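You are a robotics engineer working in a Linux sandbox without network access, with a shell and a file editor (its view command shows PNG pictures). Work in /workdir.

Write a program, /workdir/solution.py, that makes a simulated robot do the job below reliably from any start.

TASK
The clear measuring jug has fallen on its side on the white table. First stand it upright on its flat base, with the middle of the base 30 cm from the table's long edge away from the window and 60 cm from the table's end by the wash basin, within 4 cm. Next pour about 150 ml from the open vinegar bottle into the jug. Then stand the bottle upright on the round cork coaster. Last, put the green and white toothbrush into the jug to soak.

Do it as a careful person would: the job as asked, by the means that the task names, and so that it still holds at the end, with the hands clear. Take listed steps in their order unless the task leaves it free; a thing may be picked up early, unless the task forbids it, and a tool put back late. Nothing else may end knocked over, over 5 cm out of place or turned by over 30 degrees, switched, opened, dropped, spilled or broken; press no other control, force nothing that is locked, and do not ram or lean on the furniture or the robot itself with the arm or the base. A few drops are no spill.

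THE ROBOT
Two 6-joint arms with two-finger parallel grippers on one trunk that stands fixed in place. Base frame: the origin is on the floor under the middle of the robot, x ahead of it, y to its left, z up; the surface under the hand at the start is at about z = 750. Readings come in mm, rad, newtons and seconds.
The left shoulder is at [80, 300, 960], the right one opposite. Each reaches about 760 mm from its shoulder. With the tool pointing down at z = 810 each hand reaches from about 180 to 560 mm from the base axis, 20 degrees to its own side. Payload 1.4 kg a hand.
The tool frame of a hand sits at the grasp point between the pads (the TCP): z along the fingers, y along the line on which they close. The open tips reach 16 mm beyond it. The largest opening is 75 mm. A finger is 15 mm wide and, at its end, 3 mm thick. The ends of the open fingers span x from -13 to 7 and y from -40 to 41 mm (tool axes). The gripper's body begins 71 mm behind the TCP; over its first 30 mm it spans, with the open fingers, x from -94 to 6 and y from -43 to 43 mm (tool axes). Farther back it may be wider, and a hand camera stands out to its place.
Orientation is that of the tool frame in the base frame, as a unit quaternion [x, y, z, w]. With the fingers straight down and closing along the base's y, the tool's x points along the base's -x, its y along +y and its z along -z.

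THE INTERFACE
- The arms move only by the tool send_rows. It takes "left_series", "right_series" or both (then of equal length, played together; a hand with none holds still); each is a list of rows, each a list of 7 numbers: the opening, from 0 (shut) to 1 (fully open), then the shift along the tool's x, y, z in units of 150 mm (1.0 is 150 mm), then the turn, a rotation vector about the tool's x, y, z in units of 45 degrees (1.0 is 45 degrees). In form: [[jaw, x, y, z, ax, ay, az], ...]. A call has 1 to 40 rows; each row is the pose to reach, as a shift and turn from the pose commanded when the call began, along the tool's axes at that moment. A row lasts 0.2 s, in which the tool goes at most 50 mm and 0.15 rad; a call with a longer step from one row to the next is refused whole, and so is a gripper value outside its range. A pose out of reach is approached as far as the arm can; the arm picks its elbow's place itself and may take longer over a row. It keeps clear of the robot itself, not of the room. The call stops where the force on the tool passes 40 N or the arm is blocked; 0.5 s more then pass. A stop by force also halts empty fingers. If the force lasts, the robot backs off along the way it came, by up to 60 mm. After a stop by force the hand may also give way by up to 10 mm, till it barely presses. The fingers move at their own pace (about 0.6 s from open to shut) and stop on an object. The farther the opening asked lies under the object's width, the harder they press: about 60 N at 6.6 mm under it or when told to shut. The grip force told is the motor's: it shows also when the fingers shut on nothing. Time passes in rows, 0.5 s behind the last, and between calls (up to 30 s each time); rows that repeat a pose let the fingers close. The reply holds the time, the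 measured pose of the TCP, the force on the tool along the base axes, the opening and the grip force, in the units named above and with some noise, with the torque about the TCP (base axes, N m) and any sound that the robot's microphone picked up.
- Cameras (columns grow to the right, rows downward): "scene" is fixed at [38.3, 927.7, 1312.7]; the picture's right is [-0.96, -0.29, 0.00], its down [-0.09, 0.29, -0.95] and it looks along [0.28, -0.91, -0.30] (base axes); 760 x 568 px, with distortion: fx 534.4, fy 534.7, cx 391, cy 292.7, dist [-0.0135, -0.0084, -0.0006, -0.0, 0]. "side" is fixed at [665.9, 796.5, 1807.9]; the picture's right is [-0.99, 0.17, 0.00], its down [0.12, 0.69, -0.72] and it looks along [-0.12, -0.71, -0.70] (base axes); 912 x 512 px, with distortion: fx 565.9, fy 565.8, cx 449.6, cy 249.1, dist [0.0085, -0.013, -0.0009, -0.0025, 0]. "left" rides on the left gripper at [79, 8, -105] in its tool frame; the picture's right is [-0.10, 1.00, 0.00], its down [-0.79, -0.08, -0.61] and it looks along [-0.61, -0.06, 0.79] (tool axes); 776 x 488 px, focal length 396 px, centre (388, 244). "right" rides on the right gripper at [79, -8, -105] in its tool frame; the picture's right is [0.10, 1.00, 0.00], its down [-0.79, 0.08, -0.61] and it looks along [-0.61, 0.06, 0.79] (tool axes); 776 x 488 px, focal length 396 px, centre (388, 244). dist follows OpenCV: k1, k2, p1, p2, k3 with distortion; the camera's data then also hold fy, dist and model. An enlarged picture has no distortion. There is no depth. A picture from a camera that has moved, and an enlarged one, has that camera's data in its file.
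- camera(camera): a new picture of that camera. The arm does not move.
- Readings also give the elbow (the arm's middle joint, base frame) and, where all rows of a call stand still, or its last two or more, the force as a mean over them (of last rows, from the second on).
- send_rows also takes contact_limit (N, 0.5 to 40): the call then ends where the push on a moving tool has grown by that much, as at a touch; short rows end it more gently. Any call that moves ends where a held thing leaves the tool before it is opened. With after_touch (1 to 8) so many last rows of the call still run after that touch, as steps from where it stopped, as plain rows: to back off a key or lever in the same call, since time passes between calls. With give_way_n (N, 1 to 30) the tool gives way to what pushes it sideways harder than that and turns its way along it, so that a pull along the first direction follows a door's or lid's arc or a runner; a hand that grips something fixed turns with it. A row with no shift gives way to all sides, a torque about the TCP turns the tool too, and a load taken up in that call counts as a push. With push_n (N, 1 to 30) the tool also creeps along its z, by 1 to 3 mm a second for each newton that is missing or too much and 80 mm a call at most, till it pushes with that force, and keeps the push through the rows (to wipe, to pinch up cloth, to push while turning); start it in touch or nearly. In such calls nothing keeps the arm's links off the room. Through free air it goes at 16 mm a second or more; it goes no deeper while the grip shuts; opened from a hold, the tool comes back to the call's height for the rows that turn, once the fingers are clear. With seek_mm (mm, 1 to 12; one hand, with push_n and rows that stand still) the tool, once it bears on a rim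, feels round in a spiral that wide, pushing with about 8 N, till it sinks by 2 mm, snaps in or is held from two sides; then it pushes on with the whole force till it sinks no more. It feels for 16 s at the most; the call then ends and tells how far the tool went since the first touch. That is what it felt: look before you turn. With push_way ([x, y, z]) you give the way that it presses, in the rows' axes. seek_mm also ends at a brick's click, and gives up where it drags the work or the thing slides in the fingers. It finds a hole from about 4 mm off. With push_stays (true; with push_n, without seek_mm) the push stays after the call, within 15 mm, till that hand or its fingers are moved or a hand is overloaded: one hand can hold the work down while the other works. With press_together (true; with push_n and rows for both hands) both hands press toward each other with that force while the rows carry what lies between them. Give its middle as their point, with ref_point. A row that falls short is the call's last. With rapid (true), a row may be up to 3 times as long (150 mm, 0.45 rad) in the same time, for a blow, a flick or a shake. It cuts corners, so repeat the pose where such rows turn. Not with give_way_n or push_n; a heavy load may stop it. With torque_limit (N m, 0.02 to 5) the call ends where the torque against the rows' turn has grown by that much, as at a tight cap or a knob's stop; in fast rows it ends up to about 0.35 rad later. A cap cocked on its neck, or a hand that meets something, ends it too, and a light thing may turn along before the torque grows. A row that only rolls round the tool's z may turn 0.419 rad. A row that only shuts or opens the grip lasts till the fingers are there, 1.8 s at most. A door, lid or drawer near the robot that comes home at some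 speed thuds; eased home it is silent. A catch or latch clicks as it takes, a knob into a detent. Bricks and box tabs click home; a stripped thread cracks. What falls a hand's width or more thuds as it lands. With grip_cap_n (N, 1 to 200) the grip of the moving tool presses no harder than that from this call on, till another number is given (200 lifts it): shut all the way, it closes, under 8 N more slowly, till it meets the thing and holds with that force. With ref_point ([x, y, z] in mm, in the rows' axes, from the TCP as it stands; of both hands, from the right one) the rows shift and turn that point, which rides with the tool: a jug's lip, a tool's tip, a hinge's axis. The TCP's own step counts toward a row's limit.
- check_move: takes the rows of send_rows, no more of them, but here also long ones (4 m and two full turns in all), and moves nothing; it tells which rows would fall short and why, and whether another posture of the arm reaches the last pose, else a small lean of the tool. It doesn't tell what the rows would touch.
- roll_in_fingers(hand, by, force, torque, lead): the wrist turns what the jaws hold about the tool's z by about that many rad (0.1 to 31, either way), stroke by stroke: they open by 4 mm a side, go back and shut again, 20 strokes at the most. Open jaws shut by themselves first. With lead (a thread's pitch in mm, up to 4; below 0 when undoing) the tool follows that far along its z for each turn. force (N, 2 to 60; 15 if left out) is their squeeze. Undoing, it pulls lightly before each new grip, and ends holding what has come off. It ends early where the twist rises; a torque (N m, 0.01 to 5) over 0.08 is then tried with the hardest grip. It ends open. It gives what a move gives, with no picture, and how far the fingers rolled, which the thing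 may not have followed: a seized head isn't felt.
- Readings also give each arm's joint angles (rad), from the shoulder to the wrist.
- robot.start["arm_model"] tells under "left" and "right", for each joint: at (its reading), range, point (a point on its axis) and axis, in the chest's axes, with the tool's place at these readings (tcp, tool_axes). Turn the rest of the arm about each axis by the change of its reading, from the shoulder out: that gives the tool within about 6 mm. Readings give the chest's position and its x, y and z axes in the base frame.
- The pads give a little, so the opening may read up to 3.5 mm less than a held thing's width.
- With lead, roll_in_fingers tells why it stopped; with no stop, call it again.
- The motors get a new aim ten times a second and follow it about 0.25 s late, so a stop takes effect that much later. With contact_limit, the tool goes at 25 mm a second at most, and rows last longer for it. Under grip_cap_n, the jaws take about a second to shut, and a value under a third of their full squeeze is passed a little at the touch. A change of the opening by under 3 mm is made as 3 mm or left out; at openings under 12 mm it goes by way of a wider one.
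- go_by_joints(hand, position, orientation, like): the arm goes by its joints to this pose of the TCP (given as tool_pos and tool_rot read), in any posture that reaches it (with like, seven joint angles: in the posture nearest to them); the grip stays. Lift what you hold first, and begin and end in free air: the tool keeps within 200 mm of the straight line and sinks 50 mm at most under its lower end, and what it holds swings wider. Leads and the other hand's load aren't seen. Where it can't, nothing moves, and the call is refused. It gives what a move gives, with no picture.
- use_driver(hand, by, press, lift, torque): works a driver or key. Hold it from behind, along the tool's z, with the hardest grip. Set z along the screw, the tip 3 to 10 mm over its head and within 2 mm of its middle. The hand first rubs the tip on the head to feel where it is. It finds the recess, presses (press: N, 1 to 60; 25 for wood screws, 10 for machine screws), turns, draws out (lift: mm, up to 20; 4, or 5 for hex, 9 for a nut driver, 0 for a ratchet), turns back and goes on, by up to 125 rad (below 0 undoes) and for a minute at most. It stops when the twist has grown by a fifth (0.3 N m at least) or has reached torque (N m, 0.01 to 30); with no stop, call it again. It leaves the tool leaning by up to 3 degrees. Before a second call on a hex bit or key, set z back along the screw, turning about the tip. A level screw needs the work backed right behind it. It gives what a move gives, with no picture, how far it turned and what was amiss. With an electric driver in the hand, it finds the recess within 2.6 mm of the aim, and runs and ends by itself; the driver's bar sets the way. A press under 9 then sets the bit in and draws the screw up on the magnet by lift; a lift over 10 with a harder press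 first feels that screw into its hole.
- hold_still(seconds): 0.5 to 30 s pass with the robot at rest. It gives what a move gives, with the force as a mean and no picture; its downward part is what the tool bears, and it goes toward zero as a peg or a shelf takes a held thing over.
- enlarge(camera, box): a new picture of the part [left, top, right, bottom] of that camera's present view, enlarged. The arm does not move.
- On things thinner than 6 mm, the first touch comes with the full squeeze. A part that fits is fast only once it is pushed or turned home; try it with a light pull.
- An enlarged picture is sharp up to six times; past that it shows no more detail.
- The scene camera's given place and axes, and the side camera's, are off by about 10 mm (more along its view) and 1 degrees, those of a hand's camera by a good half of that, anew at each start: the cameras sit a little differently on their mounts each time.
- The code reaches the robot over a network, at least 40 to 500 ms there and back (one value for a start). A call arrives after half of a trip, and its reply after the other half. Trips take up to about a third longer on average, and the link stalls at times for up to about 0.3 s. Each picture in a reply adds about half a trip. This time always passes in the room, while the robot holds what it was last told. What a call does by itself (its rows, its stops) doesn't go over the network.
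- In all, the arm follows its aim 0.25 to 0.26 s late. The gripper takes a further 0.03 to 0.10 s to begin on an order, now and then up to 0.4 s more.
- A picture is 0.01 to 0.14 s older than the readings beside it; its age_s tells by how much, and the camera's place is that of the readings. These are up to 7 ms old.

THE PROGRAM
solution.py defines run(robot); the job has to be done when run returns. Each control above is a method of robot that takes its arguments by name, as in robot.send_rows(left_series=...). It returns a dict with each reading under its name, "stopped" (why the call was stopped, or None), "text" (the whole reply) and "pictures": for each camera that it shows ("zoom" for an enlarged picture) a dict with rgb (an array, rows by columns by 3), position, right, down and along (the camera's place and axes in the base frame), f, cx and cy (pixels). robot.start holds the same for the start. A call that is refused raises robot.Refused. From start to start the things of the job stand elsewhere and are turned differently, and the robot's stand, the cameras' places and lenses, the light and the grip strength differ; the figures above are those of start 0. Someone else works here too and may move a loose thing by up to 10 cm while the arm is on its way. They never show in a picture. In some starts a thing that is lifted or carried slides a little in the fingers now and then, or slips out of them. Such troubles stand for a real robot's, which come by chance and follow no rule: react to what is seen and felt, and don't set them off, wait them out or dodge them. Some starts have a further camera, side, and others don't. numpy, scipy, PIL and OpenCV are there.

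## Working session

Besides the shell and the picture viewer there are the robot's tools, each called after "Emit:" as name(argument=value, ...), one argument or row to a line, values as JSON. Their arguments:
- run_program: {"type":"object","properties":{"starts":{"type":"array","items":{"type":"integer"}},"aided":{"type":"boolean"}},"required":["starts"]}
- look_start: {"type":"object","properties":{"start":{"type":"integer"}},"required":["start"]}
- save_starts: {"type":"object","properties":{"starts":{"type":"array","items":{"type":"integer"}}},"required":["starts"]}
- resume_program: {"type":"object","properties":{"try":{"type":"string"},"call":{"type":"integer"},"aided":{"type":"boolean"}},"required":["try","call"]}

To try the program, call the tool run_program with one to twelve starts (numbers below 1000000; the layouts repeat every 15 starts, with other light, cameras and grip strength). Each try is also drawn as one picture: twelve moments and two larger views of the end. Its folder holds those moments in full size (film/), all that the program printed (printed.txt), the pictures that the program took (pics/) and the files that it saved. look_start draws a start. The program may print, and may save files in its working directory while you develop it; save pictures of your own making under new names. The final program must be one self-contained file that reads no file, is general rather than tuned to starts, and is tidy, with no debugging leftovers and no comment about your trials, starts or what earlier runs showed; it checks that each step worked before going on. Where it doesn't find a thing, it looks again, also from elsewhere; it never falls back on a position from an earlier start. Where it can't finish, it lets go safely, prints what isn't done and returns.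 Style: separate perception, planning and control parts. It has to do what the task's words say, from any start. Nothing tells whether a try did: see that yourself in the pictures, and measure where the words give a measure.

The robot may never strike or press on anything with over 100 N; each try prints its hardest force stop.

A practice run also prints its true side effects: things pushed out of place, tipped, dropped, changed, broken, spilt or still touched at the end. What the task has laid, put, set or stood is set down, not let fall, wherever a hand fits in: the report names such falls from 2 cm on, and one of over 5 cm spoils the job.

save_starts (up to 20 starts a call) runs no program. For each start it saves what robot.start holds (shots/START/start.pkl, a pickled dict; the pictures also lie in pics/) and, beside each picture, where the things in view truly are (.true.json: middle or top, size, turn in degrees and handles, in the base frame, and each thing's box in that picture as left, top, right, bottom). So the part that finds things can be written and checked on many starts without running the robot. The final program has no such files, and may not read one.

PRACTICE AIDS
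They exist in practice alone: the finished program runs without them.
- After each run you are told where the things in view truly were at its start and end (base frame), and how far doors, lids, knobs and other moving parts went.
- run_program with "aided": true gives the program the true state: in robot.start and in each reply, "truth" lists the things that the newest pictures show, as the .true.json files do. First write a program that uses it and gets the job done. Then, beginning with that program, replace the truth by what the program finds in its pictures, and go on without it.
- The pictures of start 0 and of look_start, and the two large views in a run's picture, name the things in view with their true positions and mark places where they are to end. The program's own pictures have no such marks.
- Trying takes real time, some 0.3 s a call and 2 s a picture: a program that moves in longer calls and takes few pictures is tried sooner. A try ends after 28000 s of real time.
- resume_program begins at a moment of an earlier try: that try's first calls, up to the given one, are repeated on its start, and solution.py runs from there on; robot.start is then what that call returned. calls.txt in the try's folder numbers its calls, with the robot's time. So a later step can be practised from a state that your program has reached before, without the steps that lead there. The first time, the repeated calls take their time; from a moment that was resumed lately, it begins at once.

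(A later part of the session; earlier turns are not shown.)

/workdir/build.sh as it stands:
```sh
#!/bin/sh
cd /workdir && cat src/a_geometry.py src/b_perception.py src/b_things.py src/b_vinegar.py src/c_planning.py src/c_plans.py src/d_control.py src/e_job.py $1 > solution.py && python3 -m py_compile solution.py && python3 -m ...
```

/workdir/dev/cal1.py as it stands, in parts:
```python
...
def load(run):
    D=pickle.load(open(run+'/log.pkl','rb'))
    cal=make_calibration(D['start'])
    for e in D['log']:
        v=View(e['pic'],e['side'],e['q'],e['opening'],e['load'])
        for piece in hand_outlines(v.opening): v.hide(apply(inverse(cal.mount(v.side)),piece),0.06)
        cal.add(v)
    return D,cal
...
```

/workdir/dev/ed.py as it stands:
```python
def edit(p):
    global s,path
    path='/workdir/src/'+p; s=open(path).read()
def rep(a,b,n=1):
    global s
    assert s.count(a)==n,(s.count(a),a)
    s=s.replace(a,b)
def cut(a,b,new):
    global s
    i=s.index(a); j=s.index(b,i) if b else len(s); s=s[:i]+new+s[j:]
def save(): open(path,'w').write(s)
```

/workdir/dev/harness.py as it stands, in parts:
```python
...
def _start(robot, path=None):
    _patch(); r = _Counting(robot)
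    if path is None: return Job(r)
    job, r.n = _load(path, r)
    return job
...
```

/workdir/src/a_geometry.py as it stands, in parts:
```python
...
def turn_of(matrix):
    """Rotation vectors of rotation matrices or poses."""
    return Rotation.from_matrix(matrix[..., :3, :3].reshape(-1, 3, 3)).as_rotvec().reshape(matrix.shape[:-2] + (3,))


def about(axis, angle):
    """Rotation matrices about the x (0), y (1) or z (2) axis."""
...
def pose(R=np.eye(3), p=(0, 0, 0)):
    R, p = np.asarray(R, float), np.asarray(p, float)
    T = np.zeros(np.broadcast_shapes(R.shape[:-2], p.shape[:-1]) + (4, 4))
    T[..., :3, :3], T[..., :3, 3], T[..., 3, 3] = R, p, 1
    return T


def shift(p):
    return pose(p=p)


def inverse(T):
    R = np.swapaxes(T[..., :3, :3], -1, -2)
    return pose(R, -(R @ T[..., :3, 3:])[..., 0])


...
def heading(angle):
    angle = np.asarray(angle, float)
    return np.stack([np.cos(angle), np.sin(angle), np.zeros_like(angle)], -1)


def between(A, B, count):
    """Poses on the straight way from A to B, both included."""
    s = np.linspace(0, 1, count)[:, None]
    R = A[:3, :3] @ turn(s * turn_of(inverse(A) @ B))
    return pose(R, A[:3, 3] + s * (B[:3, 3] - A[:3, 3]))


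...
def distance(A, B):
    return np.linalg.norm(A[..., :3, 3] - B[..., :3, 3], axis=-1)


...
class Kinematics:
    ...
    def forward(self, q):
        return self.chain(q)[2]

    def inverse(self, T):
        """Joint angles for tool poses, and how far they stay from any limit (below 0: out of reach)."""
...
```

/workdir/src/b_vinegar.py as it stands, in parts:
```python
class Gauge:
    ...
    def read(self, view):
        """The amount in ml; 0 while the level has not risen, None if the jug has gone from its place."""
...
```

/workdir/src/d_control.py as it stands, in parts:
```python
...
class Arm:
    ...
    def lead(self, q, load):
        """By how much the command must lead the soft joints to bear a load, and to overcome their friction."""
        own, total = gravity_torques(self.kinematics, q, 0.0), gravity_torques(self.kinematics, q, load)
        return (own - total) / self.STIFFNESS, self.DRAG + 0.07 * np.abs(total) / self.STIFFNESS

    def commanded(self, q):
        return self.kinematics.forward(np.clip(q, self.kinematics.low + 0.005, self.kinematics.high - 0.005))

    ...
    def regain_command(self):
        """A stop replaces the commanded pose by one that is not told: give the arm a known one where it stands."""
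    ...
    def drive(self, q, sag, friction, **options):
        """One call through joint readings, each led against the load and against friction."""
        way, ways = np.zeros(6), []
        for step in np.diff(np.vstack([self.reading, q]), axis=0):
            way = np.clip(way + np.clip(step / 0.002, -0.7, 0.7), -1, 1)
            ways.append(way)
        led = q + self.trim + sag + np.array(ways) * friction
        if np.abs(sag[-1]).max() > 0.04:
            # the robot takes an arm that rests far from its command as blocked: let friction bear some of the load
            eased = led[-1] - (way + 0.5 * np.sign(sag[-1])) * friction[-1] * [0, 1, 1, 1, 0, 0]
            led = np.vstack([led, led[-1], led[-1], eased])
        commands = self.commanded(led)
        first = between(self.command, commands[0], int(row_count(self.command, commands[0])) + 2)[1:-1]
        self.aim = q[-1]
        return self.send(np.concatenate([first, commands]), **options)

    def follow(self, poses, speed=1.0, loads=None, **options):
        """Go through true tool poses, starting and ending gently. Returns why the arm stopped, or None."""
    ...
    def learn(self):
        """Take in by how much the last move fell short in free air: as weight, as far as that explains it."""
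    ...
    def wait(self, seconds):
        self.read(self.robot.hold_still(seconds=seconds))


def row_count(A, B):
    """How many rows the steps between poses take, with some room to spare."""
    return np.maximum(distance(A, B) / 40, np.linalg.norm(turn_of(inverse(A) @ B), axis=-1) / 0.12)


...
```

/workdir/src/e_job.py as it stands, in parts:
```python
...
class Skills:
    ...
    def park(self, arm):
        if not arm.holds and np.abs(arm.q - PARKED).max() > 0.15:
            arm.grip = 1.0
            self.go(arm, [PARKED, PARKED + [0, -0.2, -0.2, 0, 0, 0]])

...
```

```bash
cd /workdir && sed -n '100,156p' runs/015_start0/calls.txt | cut -c1-200; sed -n '250,258p' runs/015_start0/calls.txt | cut -c1-200; cat dev/s2.py dev/s3.py
```

```text
100 238.5 s send_rows
101 239.6 s hold_still
102 239.8 s camera
103 243.1 s send_rows
104 245.1 s send_rows
105 249.3 s send_rows
106 250.2 s go_by_joints
107 251.3 s hold_still
108 251.4 s camera
109 256.1 s send_rows
110 256.9 s go_by_joints
111 258.1 s hold_still
112 258.2 s camera
113 261.7 s send_rows
114 266.6 s send_rows
115 267.5 s send_rows
116 268.6 s hold_still
117 268.7 s camera
118 274.3 s send_rows
119 275.1 s send_rows
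120 276.3 s hold_still
121 276.4 s camera
122 285.6 s send_rows
123 286.5 s send_rows
124 287.6 s hold_still
125 287.7 s camera
126 295.2 s send_rows
127 302.0 s send_rows
128 306.4 s send_rows
129 307.2 s send_rows
130 308.4 s hold_still
131 308.5 s camera
132 315.7 s send_rows
133 316.9 s hold_still
134 317.1 s camera
135 322.3 s send_rows
136 322.5 s enlarge
137 323.1 s enlarge
138 323.3 s enlarge
139 329.4 s send_rows
140 332.9 s send_rows
141 340.8 s send_rows
142 341.6 s go_by_joints
143 342.8 s hold_still
144 342.9 s camera
145 347.2 s send_rows
146 348.1 s go_by_joints
147 349.2 s hold_still
148 349.4 s camera
149 353.3 s send_rows
150 354.2 s go_by_joints
151 355.3 s hold_still
152 355.5 s camera
153 358.7 s send_rows
154 365.9 s send_rows
155 366.7 s send_rows
156 367.9 s hold_still
250 569.5 s send_rows
251 571.5 s send_rows
252 575.2 s send_rows
253 580.9 s send_rows
254 581.8 s go_by_joints
255 582.9 s hold_still
256 583.0 s camera
257 585.6 s send_rows
258 590.3 s send_rows
exec(open('/workdir/dev/t3.py').read().split("if __name__")[0])
np.set_printoptions(precision=3)
S=pickle.load(open('runs/009_start11/sends.pkl','rb')); k=cal.kinematics['left']
KP = np.array([80, 80, 80, 10, 10, 10.0])
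def ff(q, m): return -(gravity_torques(k, q, m) - gravity_torques(k, q, 0)) / KP
T0=k.forward(S[58][5]); c60=S[60][4][-1]; off=k.forward(c60-[-0.004,-0.055,-0.048,-0.117,0,0])@inverse(k.forward(c60))
def cmd(x, y, z, up):
    q, sl = k.inverse(pose(about(1, -np.radians(up)) @ T0[:3, :3], [x, y, z])); return q + ff(q, 0.58)
rows=[((560,270,1000,0),[-0.125,-0.001,-0.263]),((480,270,1050,0),[-0.147,0.06,-0.313]),((480,270,1050,8),[-0.119,0.045,-0.341]),((480,270,1050,16),[-0.075,0.032,-0.384]),((480,270,1050,24),[-0.023,0.007,-0.408]),
((560,250,1060,0),[-0.163,0.009,-0.259]),((620,250,1060,0),[-0.172,-0.015,-0.233]),((660,250,1060,0),[-0.18,-0.023,-0.216]),((700,250,1060,0),[-0.179,-0.029,-0.207]),((730,250,1060,0),[-0.171,-0.052,-0.191])]
for a,e in rows:
    c=cmd(*a); q=c-np.r_[0,e,0,0]; real=off@k.forward(c); E=inverse(real)@k.forward(q)
    print(a,'%.0f %.3f'%(np.linalg.norm(E[:3,3]),np.linalg.norm(turn_of(E))),k.inverse(real)[0]-q, ff(q,0.58)[1:4])
exec(open('/workdir/dev/t3.py').read().split("if __name__")[0])
np.set_printoptions(precision=4)
for run in ['009_start11','009_start2','009_start4']:
  S=pickle.load(open(f'runs/{run}/sends.pkl','rb'))
  for sd in SIDES:
    k=cal.kinematics[sd]; rows=[[] for j in range(6)]
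    for side,load,q0,c0,C,q1,out,F,M in S:
        if out: break
        if side!=sd or len(C)<8 or 0<load<0.5: continue
        if load>0.5 and len(C)==9 and run=='009_start11': continue
        own=gravity_torques(k,q1,0); L=gravity_torques(k,q1,0.58 if load else 0)-own
        for j in range(6):
            d=C[-1,j]-C[-5,j]
            if abs(q1[j]-q0[j])>0.02 and np.sign(q1[j]-q0[j])==np.sign(d) and abs(d)>0.003: rows[j].append([np.sign(d),np.sign(d)*abs(own[j]+L[j]),own[j],L[j],C[-1,j]-q1[j]])
    print(run,sd)
    for j in range(6):
        R=np.array(rows[j]); 
        if len(R)<5: continue
        A=R[:,:4]; lam=np.diag([0.01,0.3 if j<3 else 0.03,0.3 if j<3 else 0.03,0.01]); x=np.linalg.solve(A.T@A+lam**2,A.T@R[:,4]); print('  j',j,len(R),x,'rms %.4f'%np.std(R[:,4]-A@x),'|tau| %.2f'%np.abs(R[:,1]).mean(), 'fr %.4f'%np.mean(x[0]+x[1]*np.abs(R[:,1])))
```

```bash
cd /workdir && cat > dev/x1.py <<'EOF'
def run(robot):
    job = _start(robot, "/workdir/runs/015_start0/cp_125.pkl")
    a = job.arms["right"]; k = a.kinematics
    job.park(job.arms["left"])
    R0 = a.pose[:3, :3]; p0 = a.pose[:3, 3]
    az = np.arctan2(R0[1, 2], R0[0, 2]); print("start", p0.round(), np.degrees(az), a.q.round(2), a.load)
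    def lag():
        E = inverse(a.command) @ k.forward(a.reading)
        return "e %.0f %.3f" % (np.linalg.norm(E[:3, 3]), np.linalg.norm(turn_of(E))), (k.inverse(a.command)[0] - a.reading).round(3)
    def raw(C, label):
        steps = inverse(a.command) @ C
        rows = np.c_[np.zeros(len(steps)), steps[:, :3, 3] / 150, turn_of(steps) / (np.pi / 4)]
        t0 = a.reply["time_s"]
        a.read(a.robot.send_rows(right_series=rows.tolist())); a.command = C[-1]
        st = a.reply["stopped"]
        print(label, len(C), "dt %.2f" % (a.reply["time_s"] - t0 - 0.2 * len(C)), *lag(), "z %.0f" % a.pose[2, 3], (st or "")[:17], flush=True)
        if st: a.regain_command()
        return st
    def cmd(r, z=1100):
        d = heading(0.55); T = pose(about(2, 0.55 - az) @ R0, np.r_[(k.base + r * d)[:2], z])
        q = k.inverse(T)[0]
        return a.commanded(q + a.lead(q, 0.62)[0])
    def goto(r, label, tail=0, per=20):
        C = cmd(r); n = int(max(row_count(a.command, C) * 40 / per, 3)) + 2
        return raw(np.concatenate([between(a.command, C, n)[1:], np.repeat(C[None], tail, 0)]), f"{label} r{r}")
    for r in (440, 500, 540, 580, 620, 660):
        if goto(r, "plain"): goto(440, "back"); continue
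        if raw(np.repeat(a.command[None], 15, 0), "  still"): goto(440, "back"); continue
        a.wait(2.0); print("  hold", *lag(), a.reply.get("stopped"))
    goto(440, "back")
    for r in (560, 620, 660):
        goto(r, "tail", tail=15); goto(440, "back")
    goto(660, "slow", per=6); goto(440, "back")
    goto(660, "fast", per=38); goto(440, "back")
EOF
./build.sh "dev/harness.py dev/x1.py"
```

```text
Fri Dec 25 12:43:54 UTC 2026
```

Emit:
resume_program(
  try="015_start0",
  call=125,
  aided=true,
)

```text
start 0: the program ran to its end; ended at 384 s after 31 calls; force stops 0; side effects: vinegar is still touched; picture: runs/016_start0/film.png
truly, at the start (base frame, mm): measuring jug middle [423.0, -133.0, 798.0], turned -81.0 degrees; white table top [720.0, -90.0, 750.0], turned -90.0 degrees; vinegar bottle middle [300.0, 162.0, 866.0], turned -118.0 degrees; coaster middle [383.0, 290.0, 753.0], turned -91.0 degrees; old toothbrush middle [299.0, -124.0, 758.0], turned 55.0 degrees; spray bottle middle [435.0, -370.0, 885.0], turned -20.0 degrees; lid middle [250.0, 270.0, 759.0], turned -90.0 degrees; dry dropping middle [611.0, 328.0, 752.0], turned -35.0 degrees; blue cold water paddle middle [750.0, 348.0, 950.0], turned to -0.0 degrees (shut 0.0, open 20.0); red hot water paddle middle [754.0, 451.0, 950.0], turned to -0.0 degrees (shut 0.0, open 20.0); drip tray grille middle [782.0, 402.0, 778.0], turned -92.0 degrees; drip tray middle [782.0, 402.0, 768.0], turned -92.0 degrees; bar of soap middle [649.0, -70.0, 765.0], turned -90.0 degrees
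truly, at the end (base frame, mm): measuring jug middle [518.0, 49.0, 822.0], turned -1.0 degrees; white table top [720.0, -90.0, 750.0], turned -90.0 degrees; vinegar bottle middle [441.0, -72.0, 1093.0], turned -160.0 degrees; coaster middle [383.0, 290.0, 753.0], turned -91.0 degrees; old toothbrush middle [299.0, -124.0, 758.0], turned 55.0 degrees; spray bottle trigger middle [400.0, -358.0, 975.0], turned to -0.0 degrees (shut 0.0, open 20.0); bar of soap middle [649.0, -70.0, 765.0], turned -90.0 degrees; spray bottle middle [435.0, -370.0, 885.0], turned -20.0 degrees; lid middle [250.0, 270.0, 759.0], turned -90.0 degrees
truly, parts that move: blue cold water paddle turns from 0 (shut) to 20 (open) degrees: -0 at the start, -0 to -0 on the way, -0 at the end; red hot water paddle turns from 0 (shut) to 20 (open) degrees: -0 at the start, -0 to -0 on the way, -0 at the end; spray bottle trigger turns from 0 (shut) to 20 (open) degrees: -0 at the start, -0 to -0 on the way, -0 at the end
start [280. 136. 977.] 70.50716733991446 [ 1.06  0.18  1.95 -0.01  1.42 -0.05] 0.64
plain r440 15 dt 31.60 e 52 0.166 [-0.002 -0.025 -0.047 -0.093  0.006  0.006] z 1087 
  still 15 dt 0.60 e 52 0.166 [-0.001 -0.027 -0.047 -0.092  0.006  0.006] z 1086 
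  hold e 52 0.166 [-0.001 -0.027 -0.045 -0.093  0.006  0.006] None
plain r500 4 dt 0.70 e 55 0.175 [-0.001 -0.036 -0.034 -0.104  0.004  0.007] z 1087 
  still 15 dt 0.60 e 54 0.174 [-0.001 -0.036 -0.034 -0.103  0.003  0.007] z 1088 
  hold e 54 0.174 [-0.    -0.036 -0.034 -0.104  0.003  0.008] None
plain r540 4 dt 0.70 e 58 0.173 [-0.    -0.032 -0.048 -0.093  0.002  0.002] z 1087 
  still 15 dt 0.70 e 57 0.173 [-0.    -0.033 -0.046 -0.095  0.002  0.002] z 1087 
  hold e 57 0.173 [-0.    -0.034 -0.044 -0.096  0.002  0.002] None
plain r580 4 dt 0.70 e 58 0.176 [ 0.001 -0.035 -0.037 -0.104  0.003  0.003] z 1090 
  still 15 dt 0.60 e 57 0.175 [ 0.001 -0.036 -0.036 -0.104  0.005  0.003] z 1090 
  hold e 56 0.173 [ 0.001 -0.036 -0.034 -0.104  0.005  0.003] None
plain r620 4 dt 0.70 e 53 0.161 [ 0.001 -0.038 -0.024 -0.1    0.005  0.003] z 1096 
  still 15 dt 1.10 e 106 0.328 [ 0.001 -0.076 -0.058 -0.195  0.007  0.003] z 1046 stopped in row 15
back r440 9 dt 0.60 e 55 0.194 [-0.003 -0.051 -0.018 -0.125 -0.     0.002] z 1083 
plain r660 10 dt 0.70 e 54 0.160 [ 0.002 -0.012 -0.081 -0.067  0.005  0.003] z 1078 
  still 15 dt 0.60 e 54 0.164 [ 0.002 -0.011 -0.074 -0.079  0.005  0.005] z 1079 
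  hold e 53 0.163 [ 0.003 -0.008 -0.078 -0.077  0.006  0.005] None
back r440 10 dt 0.60 e 53 0.183 [-0.    -0.044 -0.021 -0.119  0.     0.003] z 1086 
tail r560 21 dt 0.70 e 59 0.174 [ 0.001 -0.023 -0.061 -0.09   0.004  0.005] z 1088 
back r440 6 dt 0.70 e 56 0.190 [-0.    -0.041 -0.03  -0.118  0.003  0.003] z 1083 
tail r620 24 dt 0.60 e 54 0.164 [ 0.001 -0.017 -0.065 -0.083  0.003  0.005] z 1095 
back r440 9 dt 0.70 e 55 0.192 [-0.    -0.045 -0.023 -0.125  0.     0.002] z 1083 
tail r660 25 dt 0.60 e 57 0.172 [ 0.002 -0.024 -0.058 -0.09   0.003  0.005] z 1075 
back r440 10 dt 0.70 e 57 0.192 [-0.    -0.044 -0.029 -0.119  0.     0.002] z 1082 
slow r660 32 dt 0.70 e 56 0.161 [ 0.003  0.011 -0.13  -0.042  0.003  0.002] z 1077 
back r440 10 dt 0.60 e 50 0.180 [-0.005 -0.042 -0.014 -0.124 -0.005 -0.001] z 1088 
fast r660 5 dt 0.80 e 56 0.168 [-0.001 -0.002 -0.102 -0.064  0.     0.003] z 1076 
back r440 10 dt 0.70 e 52 0.177 [-0.002 -0.045 -0.024 -0.109 -0.005 -0.   ] z 1086
```

```bash
cd /workdir && cat > dev/x1.py <<'EOF'
def run(robot):
    job = _start(robot, "/workdir/runs/015_start0/cp_125.pkl")
    a = job.arms["right"]; k = a.kinematics
    job.park(job.arms["left"])
    R0 = a.pose[:3, :3]; az = np.arctan2(R0[1, 2], R0[0, 2])
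    def lag():
        E = inverse(a.command) @ k.forward(a.reading); return np.linalg.norm(E[:3, 3])
    def raw(C, **o):
        steps = inverse(a.command) @ C
        rows = np.c_[np.zeros(len(steps)), steps[:, :3, 3] / 150, turn_of(steps) / (np.pi / 4)]
        e0, p0 = lag(), k.forward(a.reading)
        a.read(a.robot.send_rows(right_series=rows.tolist(), **o)); a.command = C[-1]
        st = a.reply["stopped"]; F = np.linalg.norm(a.reply["right_contact_force"])
        out = "%.1f>B" % e0 if st else "%.1f>%.1f(%.1f,F%.0f)" % (e0, lag(), distance(p0, k.forward(a.reading)), F)
        if st: a.regain_command()
        return out
    def cmd(r, z=1100):
        T = pose(about(2, 0.55 - az) @ R0, np.r_[(k.base + r * heading(0.55))[:2], z]); q = k.inverse(T)[0]
        return a.commanded(q + a.lead(q, 0.62)[0])
    def goto(r, z=1100):
        C = cmd(r, z); n = int(max(row_count(a.command, C) * 2, 3)) + 2
        return raw(between(a.command, C, n)[1:])
    tests = {"still": lambda c: np.array([c] * 3),
             "up3": lambda c: np.array([shift([0, 0, 3]) @ c]),
             "dn6": lambda c: np.array([shift([0, 0, -6]) @ c]),
             "dn6s": lambda c: np.array([shift([0, 0, -6]) @ c] * 6),
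             "roll": lambda c: np.array([c @ pose(about(2, 0.06)), c]),
             "side": lambda c: np.array([c @ shift([0, 6, 0]), c]),}
    for r in (600, 440):
        for name, f in tests.items():
            out = []
            for rep in range(2):
                g1 = goto(r - 30 * rep, 1060); g2 = goto(r - 30 * rep); a.wait(1.0)
                out += [("B" if "B" in g1 else "") + ("B" if "B" in g2 else "") + "|"]
                for i in range(3):
                    out.append(raw(f(a.command)))
                    if "B" in out[-1]: break
            print(r, name, *out, flush=True)
EOF
./build.sh "dev/harness.py dev/x1.py"
```

```text
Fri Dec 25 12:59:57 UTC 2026
```

Emit:
resume_program(
  try="015_start0",
  call=125,
  aided=true,
)

```text
start 0: the program ran to its end; ended at 486 s after 144 calls; force stops 0; side effects: vinegar is still touched; picture: runs/017_start0/film.png
truly, at the start (base frame, mm): measuring jug middle [423.0, -133.0, 798.0], turned -81.0 degrees; white table top [720.0, -90.0, 750.0], turned -90.0 degrees; vinegar bottle middle [300.0, 162.0, 866.0], turned -118.0 degrees; coaster middle [383.0, 290.0, 753.0], turned -91.0 degrees; old toothbrush middle [299.0, -124.0, 758.0], turned 55.0 degrees; spray bottle middle [435.0, -370.0, 885.0], turned -20.0 degrees; lid middle [250.0, 270.0, 759.0], turned -90.0 degrees; dry dropping middle [611.0, 328.0, 752.0], turned -35.0 degrees; blue cold water paddle middle [750.0, 348.0, 950.0], turned to -0.0 degrees (shut 0.0, open 20.0); red hot water paddle middle [754.0, 451.0, 950.0], turned to -0.0 degrees (shut 0.0, open 20.0); drip tray grille middle [782.0, 402.0, 778.0], turned -92.0 degrees; drip tray middle [782.0, 402.0, 768.0], turned -92.0 degrees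; bar of soap middle [649.0, -70.0, 765.0], turned -90.0 degrees
truly, at the end (base frame, mm): measuring jug middle [518.0, 49.0, 822.0], turned -1.0 degrees; white table top [720.0, -90.0, 750.0], turned -90.0 degrees; vinegar bottle middle [411.0, -89.0, 1089.0], turned -160.0 degrees; coaster middle [383.0, 290.0, 753.0], turned -91.0 degrees; old toothbrush middle [299.0, -124.0, 758.0], turned 55.0 degrees; spray bottle trigger middle [400.0, -358.0, 975.0], turned to -0.0 degrees (shut 0.0, open 20.0); spray bottle middle [435.0, -370.0, 885.0], turned -20.0 degrees; bar of soap middle [649.0, -70.0, 765.0], turned -90.0 degrees; lid middle [250.0, 270.0, 759.0], turned -90.0 degrees
truly, parts that move: blue cold water paddle turns from 0 (shut) to 20 (open) degrees: -0 at the start, -0 to -0 on the way, -0 at the end; red hot water paddle turns from 0 (shut) to 20 (open) degrees: -0 at the start, -0 to -0 on the way, -0 at the end; spray bottle trigger turns from 0 (shut) to 20 (open) degrees: -0 at the start, -0 to -0 on the way, -0 at the end
600 still | 58.2>58.2(0.0,F14) 58.2>58.2(0.0,F13) 58.2>58.1(0.1,F12) | 56.0>55.9(0.1,F11) 55.9>55.9(0.0,F12) 55.9>55.9(0.0,F12)
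600 up3 | 57.6>59.8(0.8,F14) 59.8>58.2(4.6,F20) 58.2>57.9(3.5,F18) | 55.0>58.1(0.9,F10) 58.1>58.9(2.5,F22) 58.9>57.4(4.6,F9)
600 dn6 | 56.6>64.0(13.7,F7) 64.0>76.2(18.4,F14) 76.2>74.2(4.0,F11) | 55.7>54.4(4.7,F5) 54.4>58.5(10.1,F5) 58.5>65.5(13.4,F8)
600 dn6s | 58.0>B | 56.6>58.4(7.9,F5) 58.4>66.2(13.9,F7) 66.2>70.0(10.1,F8)
600 roll | 58.1>58.0(1.8,F7) 58.0>59.5(1.6,F12) 59.5>60.8(1.3,F18) | 60.9>59.6(1.5,F8) 59.6>59.4(0.8,F12) 59.4>59.2(0.5,F6)
600 side | 57.4>57.9(0.8,F5) 57.9>58.2(0.4,F16) 58.2>58.9(1.2,F12) | 57.2>58.4(1.3,F13) 58.4>58.7(0.5,F8) 58.7>59.5(0.8,F16)
440 still | 61.3>61.1(0.2,F8) 61.1>60.9(0.2,F9) 60.9>60.7(0.2,F9) | 55.7>55.6(0.1,F10) 55.6>55.4(0.2,F10) 55.4>55.3(0.1,F10)
440 up3 | 51.4>53.2(1.1,F11) 53.2>52.7(3.5,F7) 52.7>52.6(3.1,F13) | 54.8>55.5(2.4,F10) 55.5>54.4(4.0,F11) 54.4>53.7(3.9,F10)
440 dn6 | 52.9>47.8(0.6,F3) 47.8>51.2(9.5,F4) 51.2>50.9(5.9,F4) | 57.3>50.9(0.7,F5) 50.9>54.0(9.0,F6) 54.0>53.6(5.7,F5)
440 dn6s | 54.1>47.8(0.7,F5) 47.8>50.4(8.5,F4) 50.4>51.8(7.5,F4) | 56.8>51.2(0.4,F5) 51.2>54.5(9.1,F6) 54.5>53.8(5.4,F7)
440 roll | 52.8>53.5(0.8,F5) 53.5>53.7(0.8,F6) 53.7>53.9(1.2,F11) | 56.1>55.2(1.3,F6) 55.2>55.3(0.5,F9) 55.3>55.6(0.6,F9)
440 side | 52.8>53.6(1.5,F11) 53.6>53.5(0.1,F12) 53.5>53.6(0.2,F12) | 54.7>55.0(1.1,F9) 55.0>54.8(0.4,F12) 54.8>55.0(0.5,F8)
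```

```bash
cd /workdir && cat > dev/x1.py <<'EOF'
def run(robot):
    job = _start(robot, "/workdir/runs/015_start0/cp_125.pkl")
    a = job.arms["right"]; k = a.kinematics
    job.park(job.arms["left"])
    R0 = a.pose[:3, :3]; az = np.arctan2(R0[1, 2], R0[0, 2]); log = []
    def state():
        return dict(cmd=a.command.copy(), q=a.reading.copy(), F=a.reply["right_contact_force"], M=a.reply["right_moment"], t=a.reply["time_s"])
    def raw(C, **o):
        steps = inverse(a.command) @ C
        rows = np.c_[np.zeros(len(steps)), steps[:, :3, 3] / 150, turn_of(steps) / (np.pi / 4)]
        a.read(a.robot.send_rows(right_series=rows.tolist(), **o)); a.command = C[-1]
        st = a.reply["stopped"]; s = state()
        if st:
            if not any(l.get("text") for l in log): log.append(dict(text=a.reply["text"]))
            a.regain_command()
        return bool(st), s
    def cmd(r, z, pitch):
        T = pose(about(2, 0.55) @ about(1, pitch) @ about(2, -az) @ R0, np.r_[(k.base + r * heading(0.55))[:2], z]); q = k.inverse(T)[0]
        return a.commanded(q + a.lead(q, 0.62)[0])
    rng = np.random.default_rng(0)
    for i in range(70):
        C = cmd(rng.uniform(470, 650), rng.uniform(1085, 1130), rng.uniform(-0.15, 0.15)); n = int(max(row_count(a.command, C) * 1.5, 2)) + 2
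        way = between(a.command, C, n)[1:]; q = k.inverse(C)[0]
        last = a.commanded(q + rng.uniform(-1, 1, 6) * [0, 0.02, 0.02, 0.03, 0, 0])
        b1, s1 = raw(np.concatenate([way, [last]]))
        rec = dict(b1=b1, s1=s1)
        if not b1:
            a.wait(0.6); rec["s2"] = state()
            rec["b3"], rec["s3"] = raw(np.array([a.command] * 2))
        log.append(rec)
    pickle.dump(log, open("log.pkl", "wb"))
    print(sum(l.get("b1", 0) for l in log), sum(l.get("b3", 0) for l in log), [l["text"] for l in log if "text" in l])
EOF
./build.sh "dev/harness.py dev/x1.py"
```

```text
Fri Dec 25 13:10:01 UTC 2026
```

Emit:
resume_program(
  try="015_start0",
  call=125,
  aided=true,
)

```text
start 0: the program ran to its end; ended at 564 s after 207 calls; force stops 0; side effects: vinegar is still touched; picture: runs/018_start0/film.png
truly, at the start (base frame, mm): measuring jug middle [423.0, -133.0, 798.0], turned -81.0 degrees; white table top [720.0, -90.0, 750.0], turned -90.0 degrees; vinegar bottle middle [300.0, 162.0, 866.0], turned -118.0 degrees; coaster middle [383.0, 290.0, 753.0], turned -91.0 degrees; old toothbrush middle [299.0, -124.0, 758.0], turned 55.0 degrees; spray bottle middle [435.0, -370.0, 885.0], turned -20.0 degrees; lid middle [250.0, 270.0, 759.0], turned -90.0 degrees; dry dropping middle [611.0, 328.0, 752.0], turned -35.0 degrees; blue cold water paddle middle [750.0, 348.0, 950.0], turned to -0.0 degrees (shut 0.0, open 20.0); red hot water paddle middle [754.0, 451.0, 950.0], turned to -0.0 degrees (shut 0.0, open 20.0); drip tray grille middle [782.0, 402.0, 778.0], turned -92.0 degrees; drip tray middle [782.0, 402.0, 768.0], turned -92.0 degrees; bar of soap middle [649.0, -70.0, 765.0], turned -90.0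 degrees
truly, at the end (base frame, mm): measuring jug middle [518.0, 49.0, 822.0], turned -1.0 degrees; white table top [720.0, -90.0, 750.0], turned -90.0 degrees; vinegar bottle middle [529.0, -20.0, 1088.0], turned -161.0 degrees; coaster middle [383.0, 290.0, 753.0], turned -91.0 degrees; old toothbrush middle [299.0, -124.0, 758.0], turned 55.0 degrees; bar of soap middle [649.0, -70.0, 765.0], turned -90.0 degrees; spray bottle trigger middle [400.0, -358.0, 975.0], turned to -0.0 degrees (shut 0.0, open 20.0); spray bottle middle [435.0, -370.0, 885.0], turned -20.0 degrees; blue cold water paddle middle [750.0, 348.0, 950.0], turned to -0.0 degrees (shut 0.0, open 20.0); lid middle [250.0, 270.0, 759.0], turned -90.0 degrees
truly, parts that move: blue cold water paddle turns from 0 (shut) to 20 (open) degrees: -0 at the start, -0 to -0 on the way, -0 at the end; red hot water paddle turns from 0 (shut) to 20 (open) degrees: -0 at the start, -0 to -0 on the way, -0 at the end; spray bottle trigger turns from 0 (shut) to 20 (open) degrees: -0 at the start, -0 to -0 on the way, -0 at the end
6 2 ["time_s: 318.0\nleft_tool_pos: [330.2, 303.0, 1204.1]\nleft_tool_rot: [0.003, 0.911, -0.003, 0.412]\nleft_contact_force: [-0.3, -0.1, -0.6]\nleft_mean force: [-0.83, -0.39, -2.57]\nleft_moment: [-0.01, 0.01, -0.01]\nleft_width: 75.0\nleft_grasp_force: 0.0\nleft_joint angles: [-0.023, -0.286, 0.0, 1.286, 1.293, 1.546, -0.017]\nleft_elbow: [5.0, 298.9, 1212.8]\nright_tool_pos: [578.8, 18.9, 1033.6]\nright_tool_rot: [-0.231, 0.884, 0.12, 0.388]\nright_contact_force: [-1.3, -0.8, -4.4]\nright_mean force: [0.6, 0.44, -5.1]\nright_moment: [0.17, -0.17, 0.0]\nright_width: 64.2\nright_grasp_force: 60.0\nright_joint angles: [0.546, 0.953, 0.0, 0.387, 0.965, 1.566, 0.038]\nright_elbow: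 [260.9, -178.0, 1113.0]\nright joints allow a turn about the tool's z of: [1.92, -2.094]\nchest position: [0.2, 0.1, 960.0]\nchest axes: [[1.0, 0.0, -0.0002], [0.0, 1.0, 0.0], [0.0002, 0.0, 1.0]]\nstops so far: 3\nstopped in row 2 (right hand): the arm was blocked; the commanded pose is now the measured one"]
```

```bash
cd /workdir && cat > dev/s4.py <<'EOF'
exec(open('/workdir/dev/t3.py').read().split("if __name__")[0])
np.set_printoptions(precision=3)
k=cal.kinematics['right']
L=[l for l in pickle.load(open('runs/018_start0/log.pkl','rb')) if 's1' in l]
rows=[]
for l in L:
    s=l.get('s2',l['s1']); T=k.forward(s['q']); C=s['cmd']; qc=k.inverse(C)[0]; d=C[:3,3]-T[:3,3]
    rows.append((np.hypot(*(C[:3,3]-k.base)[:2]), ('B1' if l['b1'] else 'B3' if l['b3'] else '  ')+' e %.0f rot %.3f dz %.0f dr %.0f'%(np.linalg.norm(d),np.linalg.norm(turn_of(inverse(C)@T)),d[2],d@heading(0.55))+f" qc {qc[1:4]} lag {(qc-s['q'])[1:4]} F {np.linalg.norm(s['F']):.0f} {s['F'][2]} M {np.array(s['M'])@heading(0.55+np.pi/2):.2f}"))
for r,t in sorted(rows): print('%.0f'%r,t)
EOF
python3 dev/s4.py
```

```text
485    e 62 rot 0.198 dz 61 dr 13 qc [-0.003  1.673  0.204] lag [-0.045 -0.035 -0.118] F 7 -6.1 M -0.07
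490    e 52 rot 0.168 dz 51 dr 9 qc [0.14  1.379 0.542] lag [-0.055 -0.021 -0.093] F 7 -4.9 M -0.16
490    e 64 rot 0.205 dz 63 dr 8 qc [0.001 1.612 0.201] lag [-0.053 -0.026 -0.125] F 6 -3.5 M -0.09
491    e 55 rot 0.174 dz 54 dr 8 qc [0.113 1.36  0.508] lag [-0.047 -0.033 -0.094] F 7 -5.1 M -0.19
495    e 56 rot 0.184 dz 54 dr 12 qc [0.145 1.324 0.542] lag [-0.045 -0.032 -0.107] F 8 -0.7 M -0.00
499    e 64 rot 0.211 dz 63 dr 11 qc [0.04  1.59  0.207] lag [-0.049 -0.026 -0.136] F 7 -3.9 M -0.06
502    e 60 rot 0.197 dz 59 dr 12 qc [0.098 1.501 0.332] lag [-0.053 -0.021 -0.124] F 7 -1.4 M 0.00
505    e 52 rot 0.175 dz 50 dr 11 qc [0.192 1.282 0.554] lag [-0.049 -0.015 -0.111] F 7 -1.5 M -0.05
507    e 60 rot 0.197 dz 59 dr 8 qc [0.1   1.478 0.303] lag [-0.058 -0.011 -0.127] F 9 -1.6 M -0.04
510    e 66 rot 0.216 dz 65 dr 11 qc [0.116 1.532 0.277] lag [-0.069 -0.013 -0.134] F 10 -1.3 M 0.01
510    e 59 rot 0.192 dz 58 dr 11 qc [0.157 1.369 0.428] lag [-0.051 -0.027 -0.114] F 5 -3.8 M -0.05
510    e 66 rot 0.215 dz 65 dr 6 qc [0.061 1.535 0.161] lag [-0.056 -0.014 -0.146] F 8 -2.5 M -0.05
515    e 59 rot 0.190 dz 59 dr 8 qc [0.18  1.33  0.441] lag [-0.058 -0.02  -0.113] F 9 -0.8 M -0.03
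520    e 59 rot 0.197 dz 58 dr 9 qc [0.262 1.143 0.601] lag [-0.064 -0.008 -0.125] F 10 0.9 M -0.05
535    e 68 rot 0.214 dz 67 dr 9 qc [0.154 1.519 0.124] lag [-0.056 -0.019 -0.139] F 8 -2.2 M 0.02
540    e 64 rot 0.208 dz 64 dr 8 qc [0.21  1.32  0.288] lag [-0.053 -0.015 -0.139] F 8 -0.9 M 0.01
543    e 69 rot 0.214 dz 68 dr 9 qc [0.243 1.314 0.326] lag [-0.062 -0.021 -0.131] F 11 -0.4 M 0.02
550    e 47 rot 0.151 dz 46 dr 11 qc [0.512 0.773 0.833] lag [-0.031 -0.04  -0.08 ] F 14 -11.6 M -0.17
553    e 61 rot 0.181 dz 61 dr 5 qc [0.398 0.963 0.617] lag [-0.059 -0.03  -0.093] F 8 -3.0 M -0.17
553 B1 e 126 rot 0.397 dz 125 dr 22 qc [0.235 1.321 0.206] lag [-0.094 -0.054 -0.248] F 4 -3.5 M -0.19
555    e 67 rot 0.203 dz 67 dr 8 qc [0.267 1.331 0.256] lag [-0.06  -0.022 -0.121] F 8 -4.0 M -0.08
556    e 61 rot 0.189 dz 61 dr 10 qc [0.4   0.995 0.59 ] lag [-0.051 -0.032 -0.107] F 6 -5.7 M -0.14
558    e 58 rot 0.175 dz 57 dr 12 qc [0.369 1.119 0.486] lag [-0.034 -0.049 -0.092] F 7 -6.9 M -0.16
562    e 59 rot 0.183 dz 59 dr 6 qc [0.573 0.626 0.856] lag [-0.064 -0.015 -0.104] F 6 -5.4 M -0.13
563    e 51 rot 0.165 dz 50 dr 12 qc [0.489 0.84  0.707] lag [-0.033 -0.036 -0.097] F 14 -11.7 M -0.19
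565    e 57 rot 0.177 dz 56 dr 6 qc [0.76  0.262 1.079] lag [-0.053 -0.035 -0.089] F 7 -4.0 M -0.07
566    e 55 rot 0.169 dz 54 dr 7 qc [0.705 0.371 1.007] lag [-0.026 -0.078 -0.065] F 10 -0.7 M -0.08
568    e 53 rot 0.166 dz 52 dr 12 qc [0.476 0.865 0.646] lag [-0.024 -0.054 -0.089] F 13 -11.4 M -0.21
568    e 49 rot 0.158 dz 47 dr 12 qc [0.533 0.804 0.736] lag [-0.031 -0.036 -0.091] F 14 -11.2 M -0.18
573 B1 e 124 rot 0.387 dz 121 dr 23 qc [0.355 1.114 0.333] lag [-0.087 -0.059 -0.241] F 4 -3.4 M -0.27
575    e 67 rot 0.198 dz 66 dr 13 qc [0.325 1.288 0.191] lag [-0.03  -0.055 -0.114] F 12 -10.3 M -0.16
580    e 58 rot 0.176 dz 57 dr 11 qc [0.496 0.881 0.584] lag [-0.034 -0.047 -0.095] F 10 -9.4 M -0.15
581    e 68 rot 0.194 dz 68 dr 9 qc [0.455 1.014 0.478] lag [-0.054 -0.043 -0.096] F 8 -2.7 M -0.13
585    e 75 rot 0.221 dz 74 dr 9 qc [0.418 1.118 0.35 ] lag [-0.071 -0.018 -0.132] F 12 -3.1 M -0.03
592    e 78 rot 0.228 dz 78 dr 6 qc [0.422 1.093 0.302] lag [-0.07  -0.022 -0.137] F 12 -0.4 M -0.02
592    e 58 rot 0.175 dz 57 dr 12 qc [0.554 0.836 0.588] lag [-0.031 -0.049 -0.095] F 15 -12.4 M -0.24
595    e 61 rot 0.185 dz 60 dr 11 qc [0.406 1.224 0.184] lag [-0.038 -0.029 -0.118] F 8 -7.6 M -0.16
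596    e 50 rot 0.157 dz 49 dr 9 qc [0.812 0.271 0.942] lag [ 0.012 -0.126 -0.042] F 13 -10.1 M -0.31
599    e 58 rot 0.172 dz 57 dr 9 qc [0.62  0.689 0.663] lag [-0.037 -0.044 -0.091] F 5 -4.7 M -0.13
600    e 60 rot 0.181 dz 60 dr 6 qc [0.661 0.55  0.713] lag [-0.048 -0.026 -0.107] F 9 0.7 M -0.10
600    e 47 rot 0.147 dz 46 dr 10 qc [0.845 0.267 0.959] lag [ 0.005 -0.107 -0.044] F 12 -8.7 M -0.32
601    e 64 rot 0.189 dz 63 dr 11 qc [0.472 1.031 0.333] lag [-0.033 -0.046 -0.11 ] F 13 -10.5 M -0.16
601    e 70 rot 0.208 dz 70 dr 5 qc [0.65  0.585 0.693] lag [-0.073 -0.006 -0.129] F 13 0.9 M -0.03
603    e 54 rot 0.168 dz 54 dr 8 qc [0.82  0.26  0.906] lag [-0.011 -0.088 -0.069] F 9 -7.8 M -0.20
606    e 55 rot 0.168 dz 54 dr 8 qc [0.779 0.341 0.836] lag [-0.017 -0.074 -0.077] F 12 -10.1 M -0.21
609    e 48 rot 0.148 dz 47 dr 12 qc [0.865 0.25  0.924] lag [ 0.055 -0.204  0.002] F 14 -10.7 M -0.25
611    e 61 rot 0.183 dz 60 dr 11 qc [0.563 0.854 0.445] lag [-0.03  -0.046 -0.107] F 8 -7.9 M -0.16
613    e 50 rot 0.155 dz 49 dr 12 qc [0.88  0.253 0.914] lag [ 0.034 -0.168 -0.021] F 14 -11.0 M -0.31
614    e 66 rot 0.181 dz 66 dr 6 qc [0.867 0.263 0.897] lag [-0.007 -0.145 -0.028] F 7 -7.1 M -0.22
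614    e 64 rot 0.189 dz 64 dr 7 qc [0.63  0.652 0.554] lag [-0.035 -0.048 -0.106] F 13 -11.0 M -0.22
615    e 65 rot 0.201 dz 63 dr 13 qc [0.584 0.852 0.449] lag [-0.039 -0.033 -0.129] F 10 -8.0 M -0.08
616    e 58 rot 0.172 dz 57 dr 8 qc [0.856 0.259 0.864] lag [-0.004 -0.113 -0.056] F 9 -7.9 M -0.21
618    e 54 rot 0.167 dz 53 dr 7 qc [0.834 0.25  0.808] lag [ 0.01  -0.118 -0.059] F 10 -8.4 M -0.23
619    e 49 rot 0.148 dz 47 dr 12 qc [0.88  0.283 0.879] lag [ 0.037 -0.167 -0.018] F 16 -10.5 M -0.29
619    e 90 rot 0.245 dz 90 dr 2 qc [0.57  0.858 0.386] lag [-0.096 -0.006 -0.143] F 18 -0.5 M 0.02
620    e 51 rot 0.161 dz 50 dr 10 qc [0.867 0.254 0.854] lag [ 0.003 -0.1   -0.064] F 10 -7.6 M -0.25
621 B1 e 91 rot 0.281 dz 88 dr 26 qc [0.902 0.287 0.888] lag [ 0.003 -0.195 -0.088] F 10 -8.7 M -0.09
629    e 77 rot 0.218 dz 77 dr 8 qc [0.657 0.722 0.471] lag [-0.052 -0.048 -0.117] F 10 -9.8 M -0.11
631 B1 e 106 rot 0.316 dz 104 dr 20 qc [0.886 0.253 0.797] lag [-0.013 -0.19  -0.114] F 7 -7.2 M -0.23
633 B3 e 58 rot 0.173 dz 57 dr 10 qc [0.899 0.281 0.801] lag [-0.028 -0.058 -0.087] F 5 -4.5 M -0.16
634    e 81 rot 0.220 dz 81 dr 3 qc [0.684 0.641 0.477] lag [-0.066 -0.032 -0.122] F 11 -0.8 M -0.06
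634    e 55 rot 0.168 dz 54 dr 9 qc [0.886 0.255 0.773] lag [ 0.004 -0.109 -0.064] F 7 -6.8 M -0.22
635 B3 e 81 rot 0.229 dz 81 dr 5 qc [0.866 0.276 0.737] lag [-0.085 -0.002 -0.143] F 8 -5.7 M 0.00
636    e 80 rot 0.220 dz 80 dr 5 qc [0.632 0.81  0.355] lag [-0.067 -0.027 -0.126] F 10 -1.3 M -0.08
637    e 66 rot 0.188 dz 65 dr 10 qc [0.65  0.794 0.383] lag [-0.029 -0.058 -0.102] F 14 -11.0 M -0.22
640    e 72 rot 0.209 dz 72 dr 3 qc [0.711 0.573 0.449] lag [-0.055 -0.018 -0.135] F 17 -12.7 M -0.19
641    e 61 rot 0.180 dz 60 dr 8 qc [0.892 0.258 0.718] lag [ 0.004 -0.119 -0.066] F 12 -8.7 M -0.27
643 B1 e 100 rot 0.292 dz 98 dr 15 qc [0.892 0.277 0.711] lag [-0.042 -0.109 -0.141] F 14 -10.9 M -0.23
648    e 72 rot 0.206 dz 71 dr 9 qc [0.782 0.49  0.512] lag [-0.011 -0.101 -0.094] F 14 -11.6 M -0.15
654 B1 e 119 rot 0.350 dz 117 dr 22 qc [0.925 0.278 0.667] lag [-0.038 -0.152 -0.16 ] F 7 -6.5 M -0.16
```

```bash
cd /workdir && python3 - <<'EOF'
exec(open('/workdir/dev/ed.py').read()); edit('d_control.py')
cut('''        if np.abs(sag[-1]).max() > 0.04:''','''        commands = self.commanded(led)''','''        if np.abs(sag[-1]).max() > 0.04:
            # the robot takes an arm that rests far from its command as blocked, unless it reads a force to match:
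            # friction bears some of the load at the shoulder and the wrist, and the elbow keeps its strain
            strain = np.r_[way[0], np.sign(sag[-1, 1:4]) * [-0.4, 0.9, -0.3], way[4:]]
            led = np.vstack([led, led[-1], led[-1] + (strain - way) * friction[-1]])
''')
save()
EOF
cat > dev/x1.py <<'EOF'
def run(robot):
    job = _start(robot, "/workdir/runs/015_start0/cp_125.pkl")
    a = job.arms["right"]; k = a.kinematics
    job.park(job.arms["left"])
    R0 = a.pose[:3, :3]; az = np.arctan2(R0[1, 2], R0[0, 2]); out = []
    rng = np.random.default_rng(0); T = None
    for i in range(70):
        if i % 2 == 0:
            while True:
                r = rng.uniform(440, 680)
                T = pose(about(2, 0.55) @ about(1, rng.uniform(-0.15, 0.15)) @ about(2, -az) @ R0, np.r_[(k.base + r * heading(0.55))[:2], rng.uniform(1075, 1120)])
                if k.inverse(T)[1] > 0.1: break
        else:
            T = shift(rng.uniform(-6, 6, 3) - [0, 0, 3]) @ T
        st = a.follow(between(a.pose, T, 12), 0.7 if i % 2 == 0 else 0.2)
        if not st: a.learn()
        e = distance(a.command, k.forward(a.reading)); F = np.linalg.norm(a.reply["right_contact_force"])
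        out.append((r, "%s%.0f e%.0f F%.0f m%.0f miss%.1f" % ("B " * bool(st), r, e, F, 34 + 4.6 * F - e, distance(a.pose, T))))
    print(" | ".join(t for _, t in sorted(out)), a.load)
EOF
./build.sh "dev/harness.py dev/x1.py"
```

```text
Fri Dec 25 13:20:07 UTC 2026
```

Emit:
resume_program(
  try="015_start0",
  call=125,
  aided=true,
)

```text
start 0: the program ran to its end; ended at 469 s after 77 calls; force stops 0; side effects: vinegar is still touched; picture: runs/019_start0/film.png
truly, at the start (base frame, mm): measuring jug middle [423.0, -133.0, 798.0], turned -81.0 degrees; white table top [720.0, -90.0, 750.0], turned -90.0 degrees; vinegar bottle middle [300.0, 162.0, 866.0], turned -118.0 degrees; coaster middle [383.0, 290.0, 753.0], turned -91.0 degrees; old toothbrush middle [299.0, -124.0, 758.0], turned 55.0 degrees; spray bottle middle [435.0, -370.0, 885.0], turned -20.0 degrees; lid middle [250.0, 270.0, 759.0], turned -90.0 degrees; dry dropping middle [611.0, 328.0, 752.0], turned -35.0 degrees; blue cold water paddle middle [750.0, 348.0, 950.0], turned to -0.0 degrees (shut 0.0, open 20.0); red hot water paddle middle [754.0, 451.0, 950.0], turned to -0.0 degrees (shut 0.0, open 20.0); drip tray grille middle [782.0, 402.0, 778.0], turned -92.0 degrees; drip tray middle [782.0, 402.0, 768.0], turned -92.0 degrees; bar of soap middle [649.0, -70.0, 765.0], turned -90.0 degrees
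truly, at the end (base frame, mm): measuring jug middle [518.0, 49.0, 822.0], turned -1.0 degrees; white table top [720.0, -90.0, 750.0], turned -90.0 degrees; vinegar bottle middle [533.0, -9.0, 1086.0], turned -158.0 degrees; coaster middle [383.0, 290.0, 753.0], turned -91.0 degrees; old toothbrush middle [299.0, -124.0, 758.0], turned 55.0 degrees; bar of soap middle [649.0, -70.0, 765.0], turned -90.0 degrees; spray bottle trigger middle [400.0, -358.0, 975.0], turned to -0.0 degrees (shut 0.0, open 20.0); blue cold water paddle middle [750.0, 348.0, 950.0], turned to -0.0 degrees (shut 0.0, open 20.0); spray bottle middle [435.0, -370.0, 885.0], turned -20.0 degrees; lid middle [250.0, 270.0, 759.0], turned -90.0 degrees
truly, parts that move: blue cold water paddle turns from 0 (shut) to 20 (open) degrees: -0 at the start, -0 to -0 on the way, -0 at the end; red hot water paddle turns from 0 (shut) to 20 (open) degrees: -0 at the start, -0 to -0 on the way, -0 at the end; spray bottle trigger turns from 0 (shut) to 20 (open) degrees: -0 at the start, -0 to -0 on the way, -0 at the end
442 e63 F10 m16 miss4.6 | 442 e68 F9 m8 miss4.6 | 447 e58 F7 m8 miss5.6 | 447 e63 F8 m8 miss5.3 | 454 e64 F10 m15 miss4.7 | 454 e64 F10 m17 miss0.4 | 456 e54 F12 m35 miss2.5 | 456 e57 F17 m57 miss5.3 | 457 e61 F8 m9 miss1.7 | 457 e62 F10 m18 miss5.6 | 458 e68 F12 m24 miss2.5 | 458 e70 F7 m-6 miss5.2 | 460 e56 F6 m6 miss2.5 | 460 e56 F9 m18 miss2.0 | 462 e61 F11 m22 miss3.9 | 462 e63 F10 m17 miss3.1 | 470 e58 F6 m4 miss1.3 | 470 e59 F16 m50 miss3.5 | 476 e54 F7 m10 miss1.5 | 476 e55 F9 m21 miss4.3 | 482 e57 F10 m23 miss1.0 | 482 e57 F9 m20 miss7.1 | 484 e50 F14 m47 miss1.8 | 484 e50 F5 m5 miss4.2 | 485 e58 F6 m6 miss6.2 | 485 e64 F10 m18 miss2.1 | 488 e56 F12 m33 miss0.9 | 488 e58 F8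 m11 miss2.9 | 509 e64 F12 m24 miss2.0 | 509 e66 F14 m34 miss7.2 | 514 e66 F11 m20 miss1.5 | 514 e67 F7 m1 miss1.4 | 521 e66 F6 m-4 miss1.2 | 521 e67 F10 m12 miss3.8 | 537 e70 F11 m14 miss2.8 | 537 e72 F13 m23 miss5.5 | 539 e58 F16 m50 miss4.4 | 539 e58 F9 m20 miss1.2 | 541 e57 F15 m45 miss1.0 | 541 e58 F15 m45 miss3.0 | 546 e55 F8 m15 miss1.7 | 546 e56 F10 m22 miss5.7 | 557 e59 F8 m11 miss2.3 | 557 e60 F7 m7 miss0.4 | 559 e67 F9 m10 miss5.0 | B 559 e48 F4 m3 miss48.6 | 569 e62 F6 m-1 miss6.3 | B 569 e47 F5 m8 miss53.7 | 575 e69 F9 m7 miss2.3 | 575 e70 F15 m30 miss0.7 | 577 e78 F11 m4 miss3.0 | B 577 e59 F5 m-3 miss56.7 | 579 e77 F11 m6 miss8.6 | B 579 e56 F5 m2 miss53.3 | 583 e59 F7 m9 miss2.4 | 583 e61 F6 m-2 miss2.5 | 583 e73 F11 m11 miss1.8 | B 583 e56 F8 m15 miss50.4 | 586 e59 F8 m13 miss3.7 | 586 e62 F19 m58 miss10.3 | 593 e73 F8 m-1 miss2.7 | 593 e81 F16 m28 miss8.3 | 601 e62 F15 m42 miss2.3 | 601 e62 F9 m16 miss1.1 | 602 e70 F11 m17 miss4.5 | 602 e72 F11 m13 miss2.4 | 605 e73 F17 m37 miss4.1 | B 605 e56 F6 m4 miss50.6 | 614 e76 F11 m8 miss1.1 | 614 e76 F15 m28 miss3.4 0.6193863958951895
```

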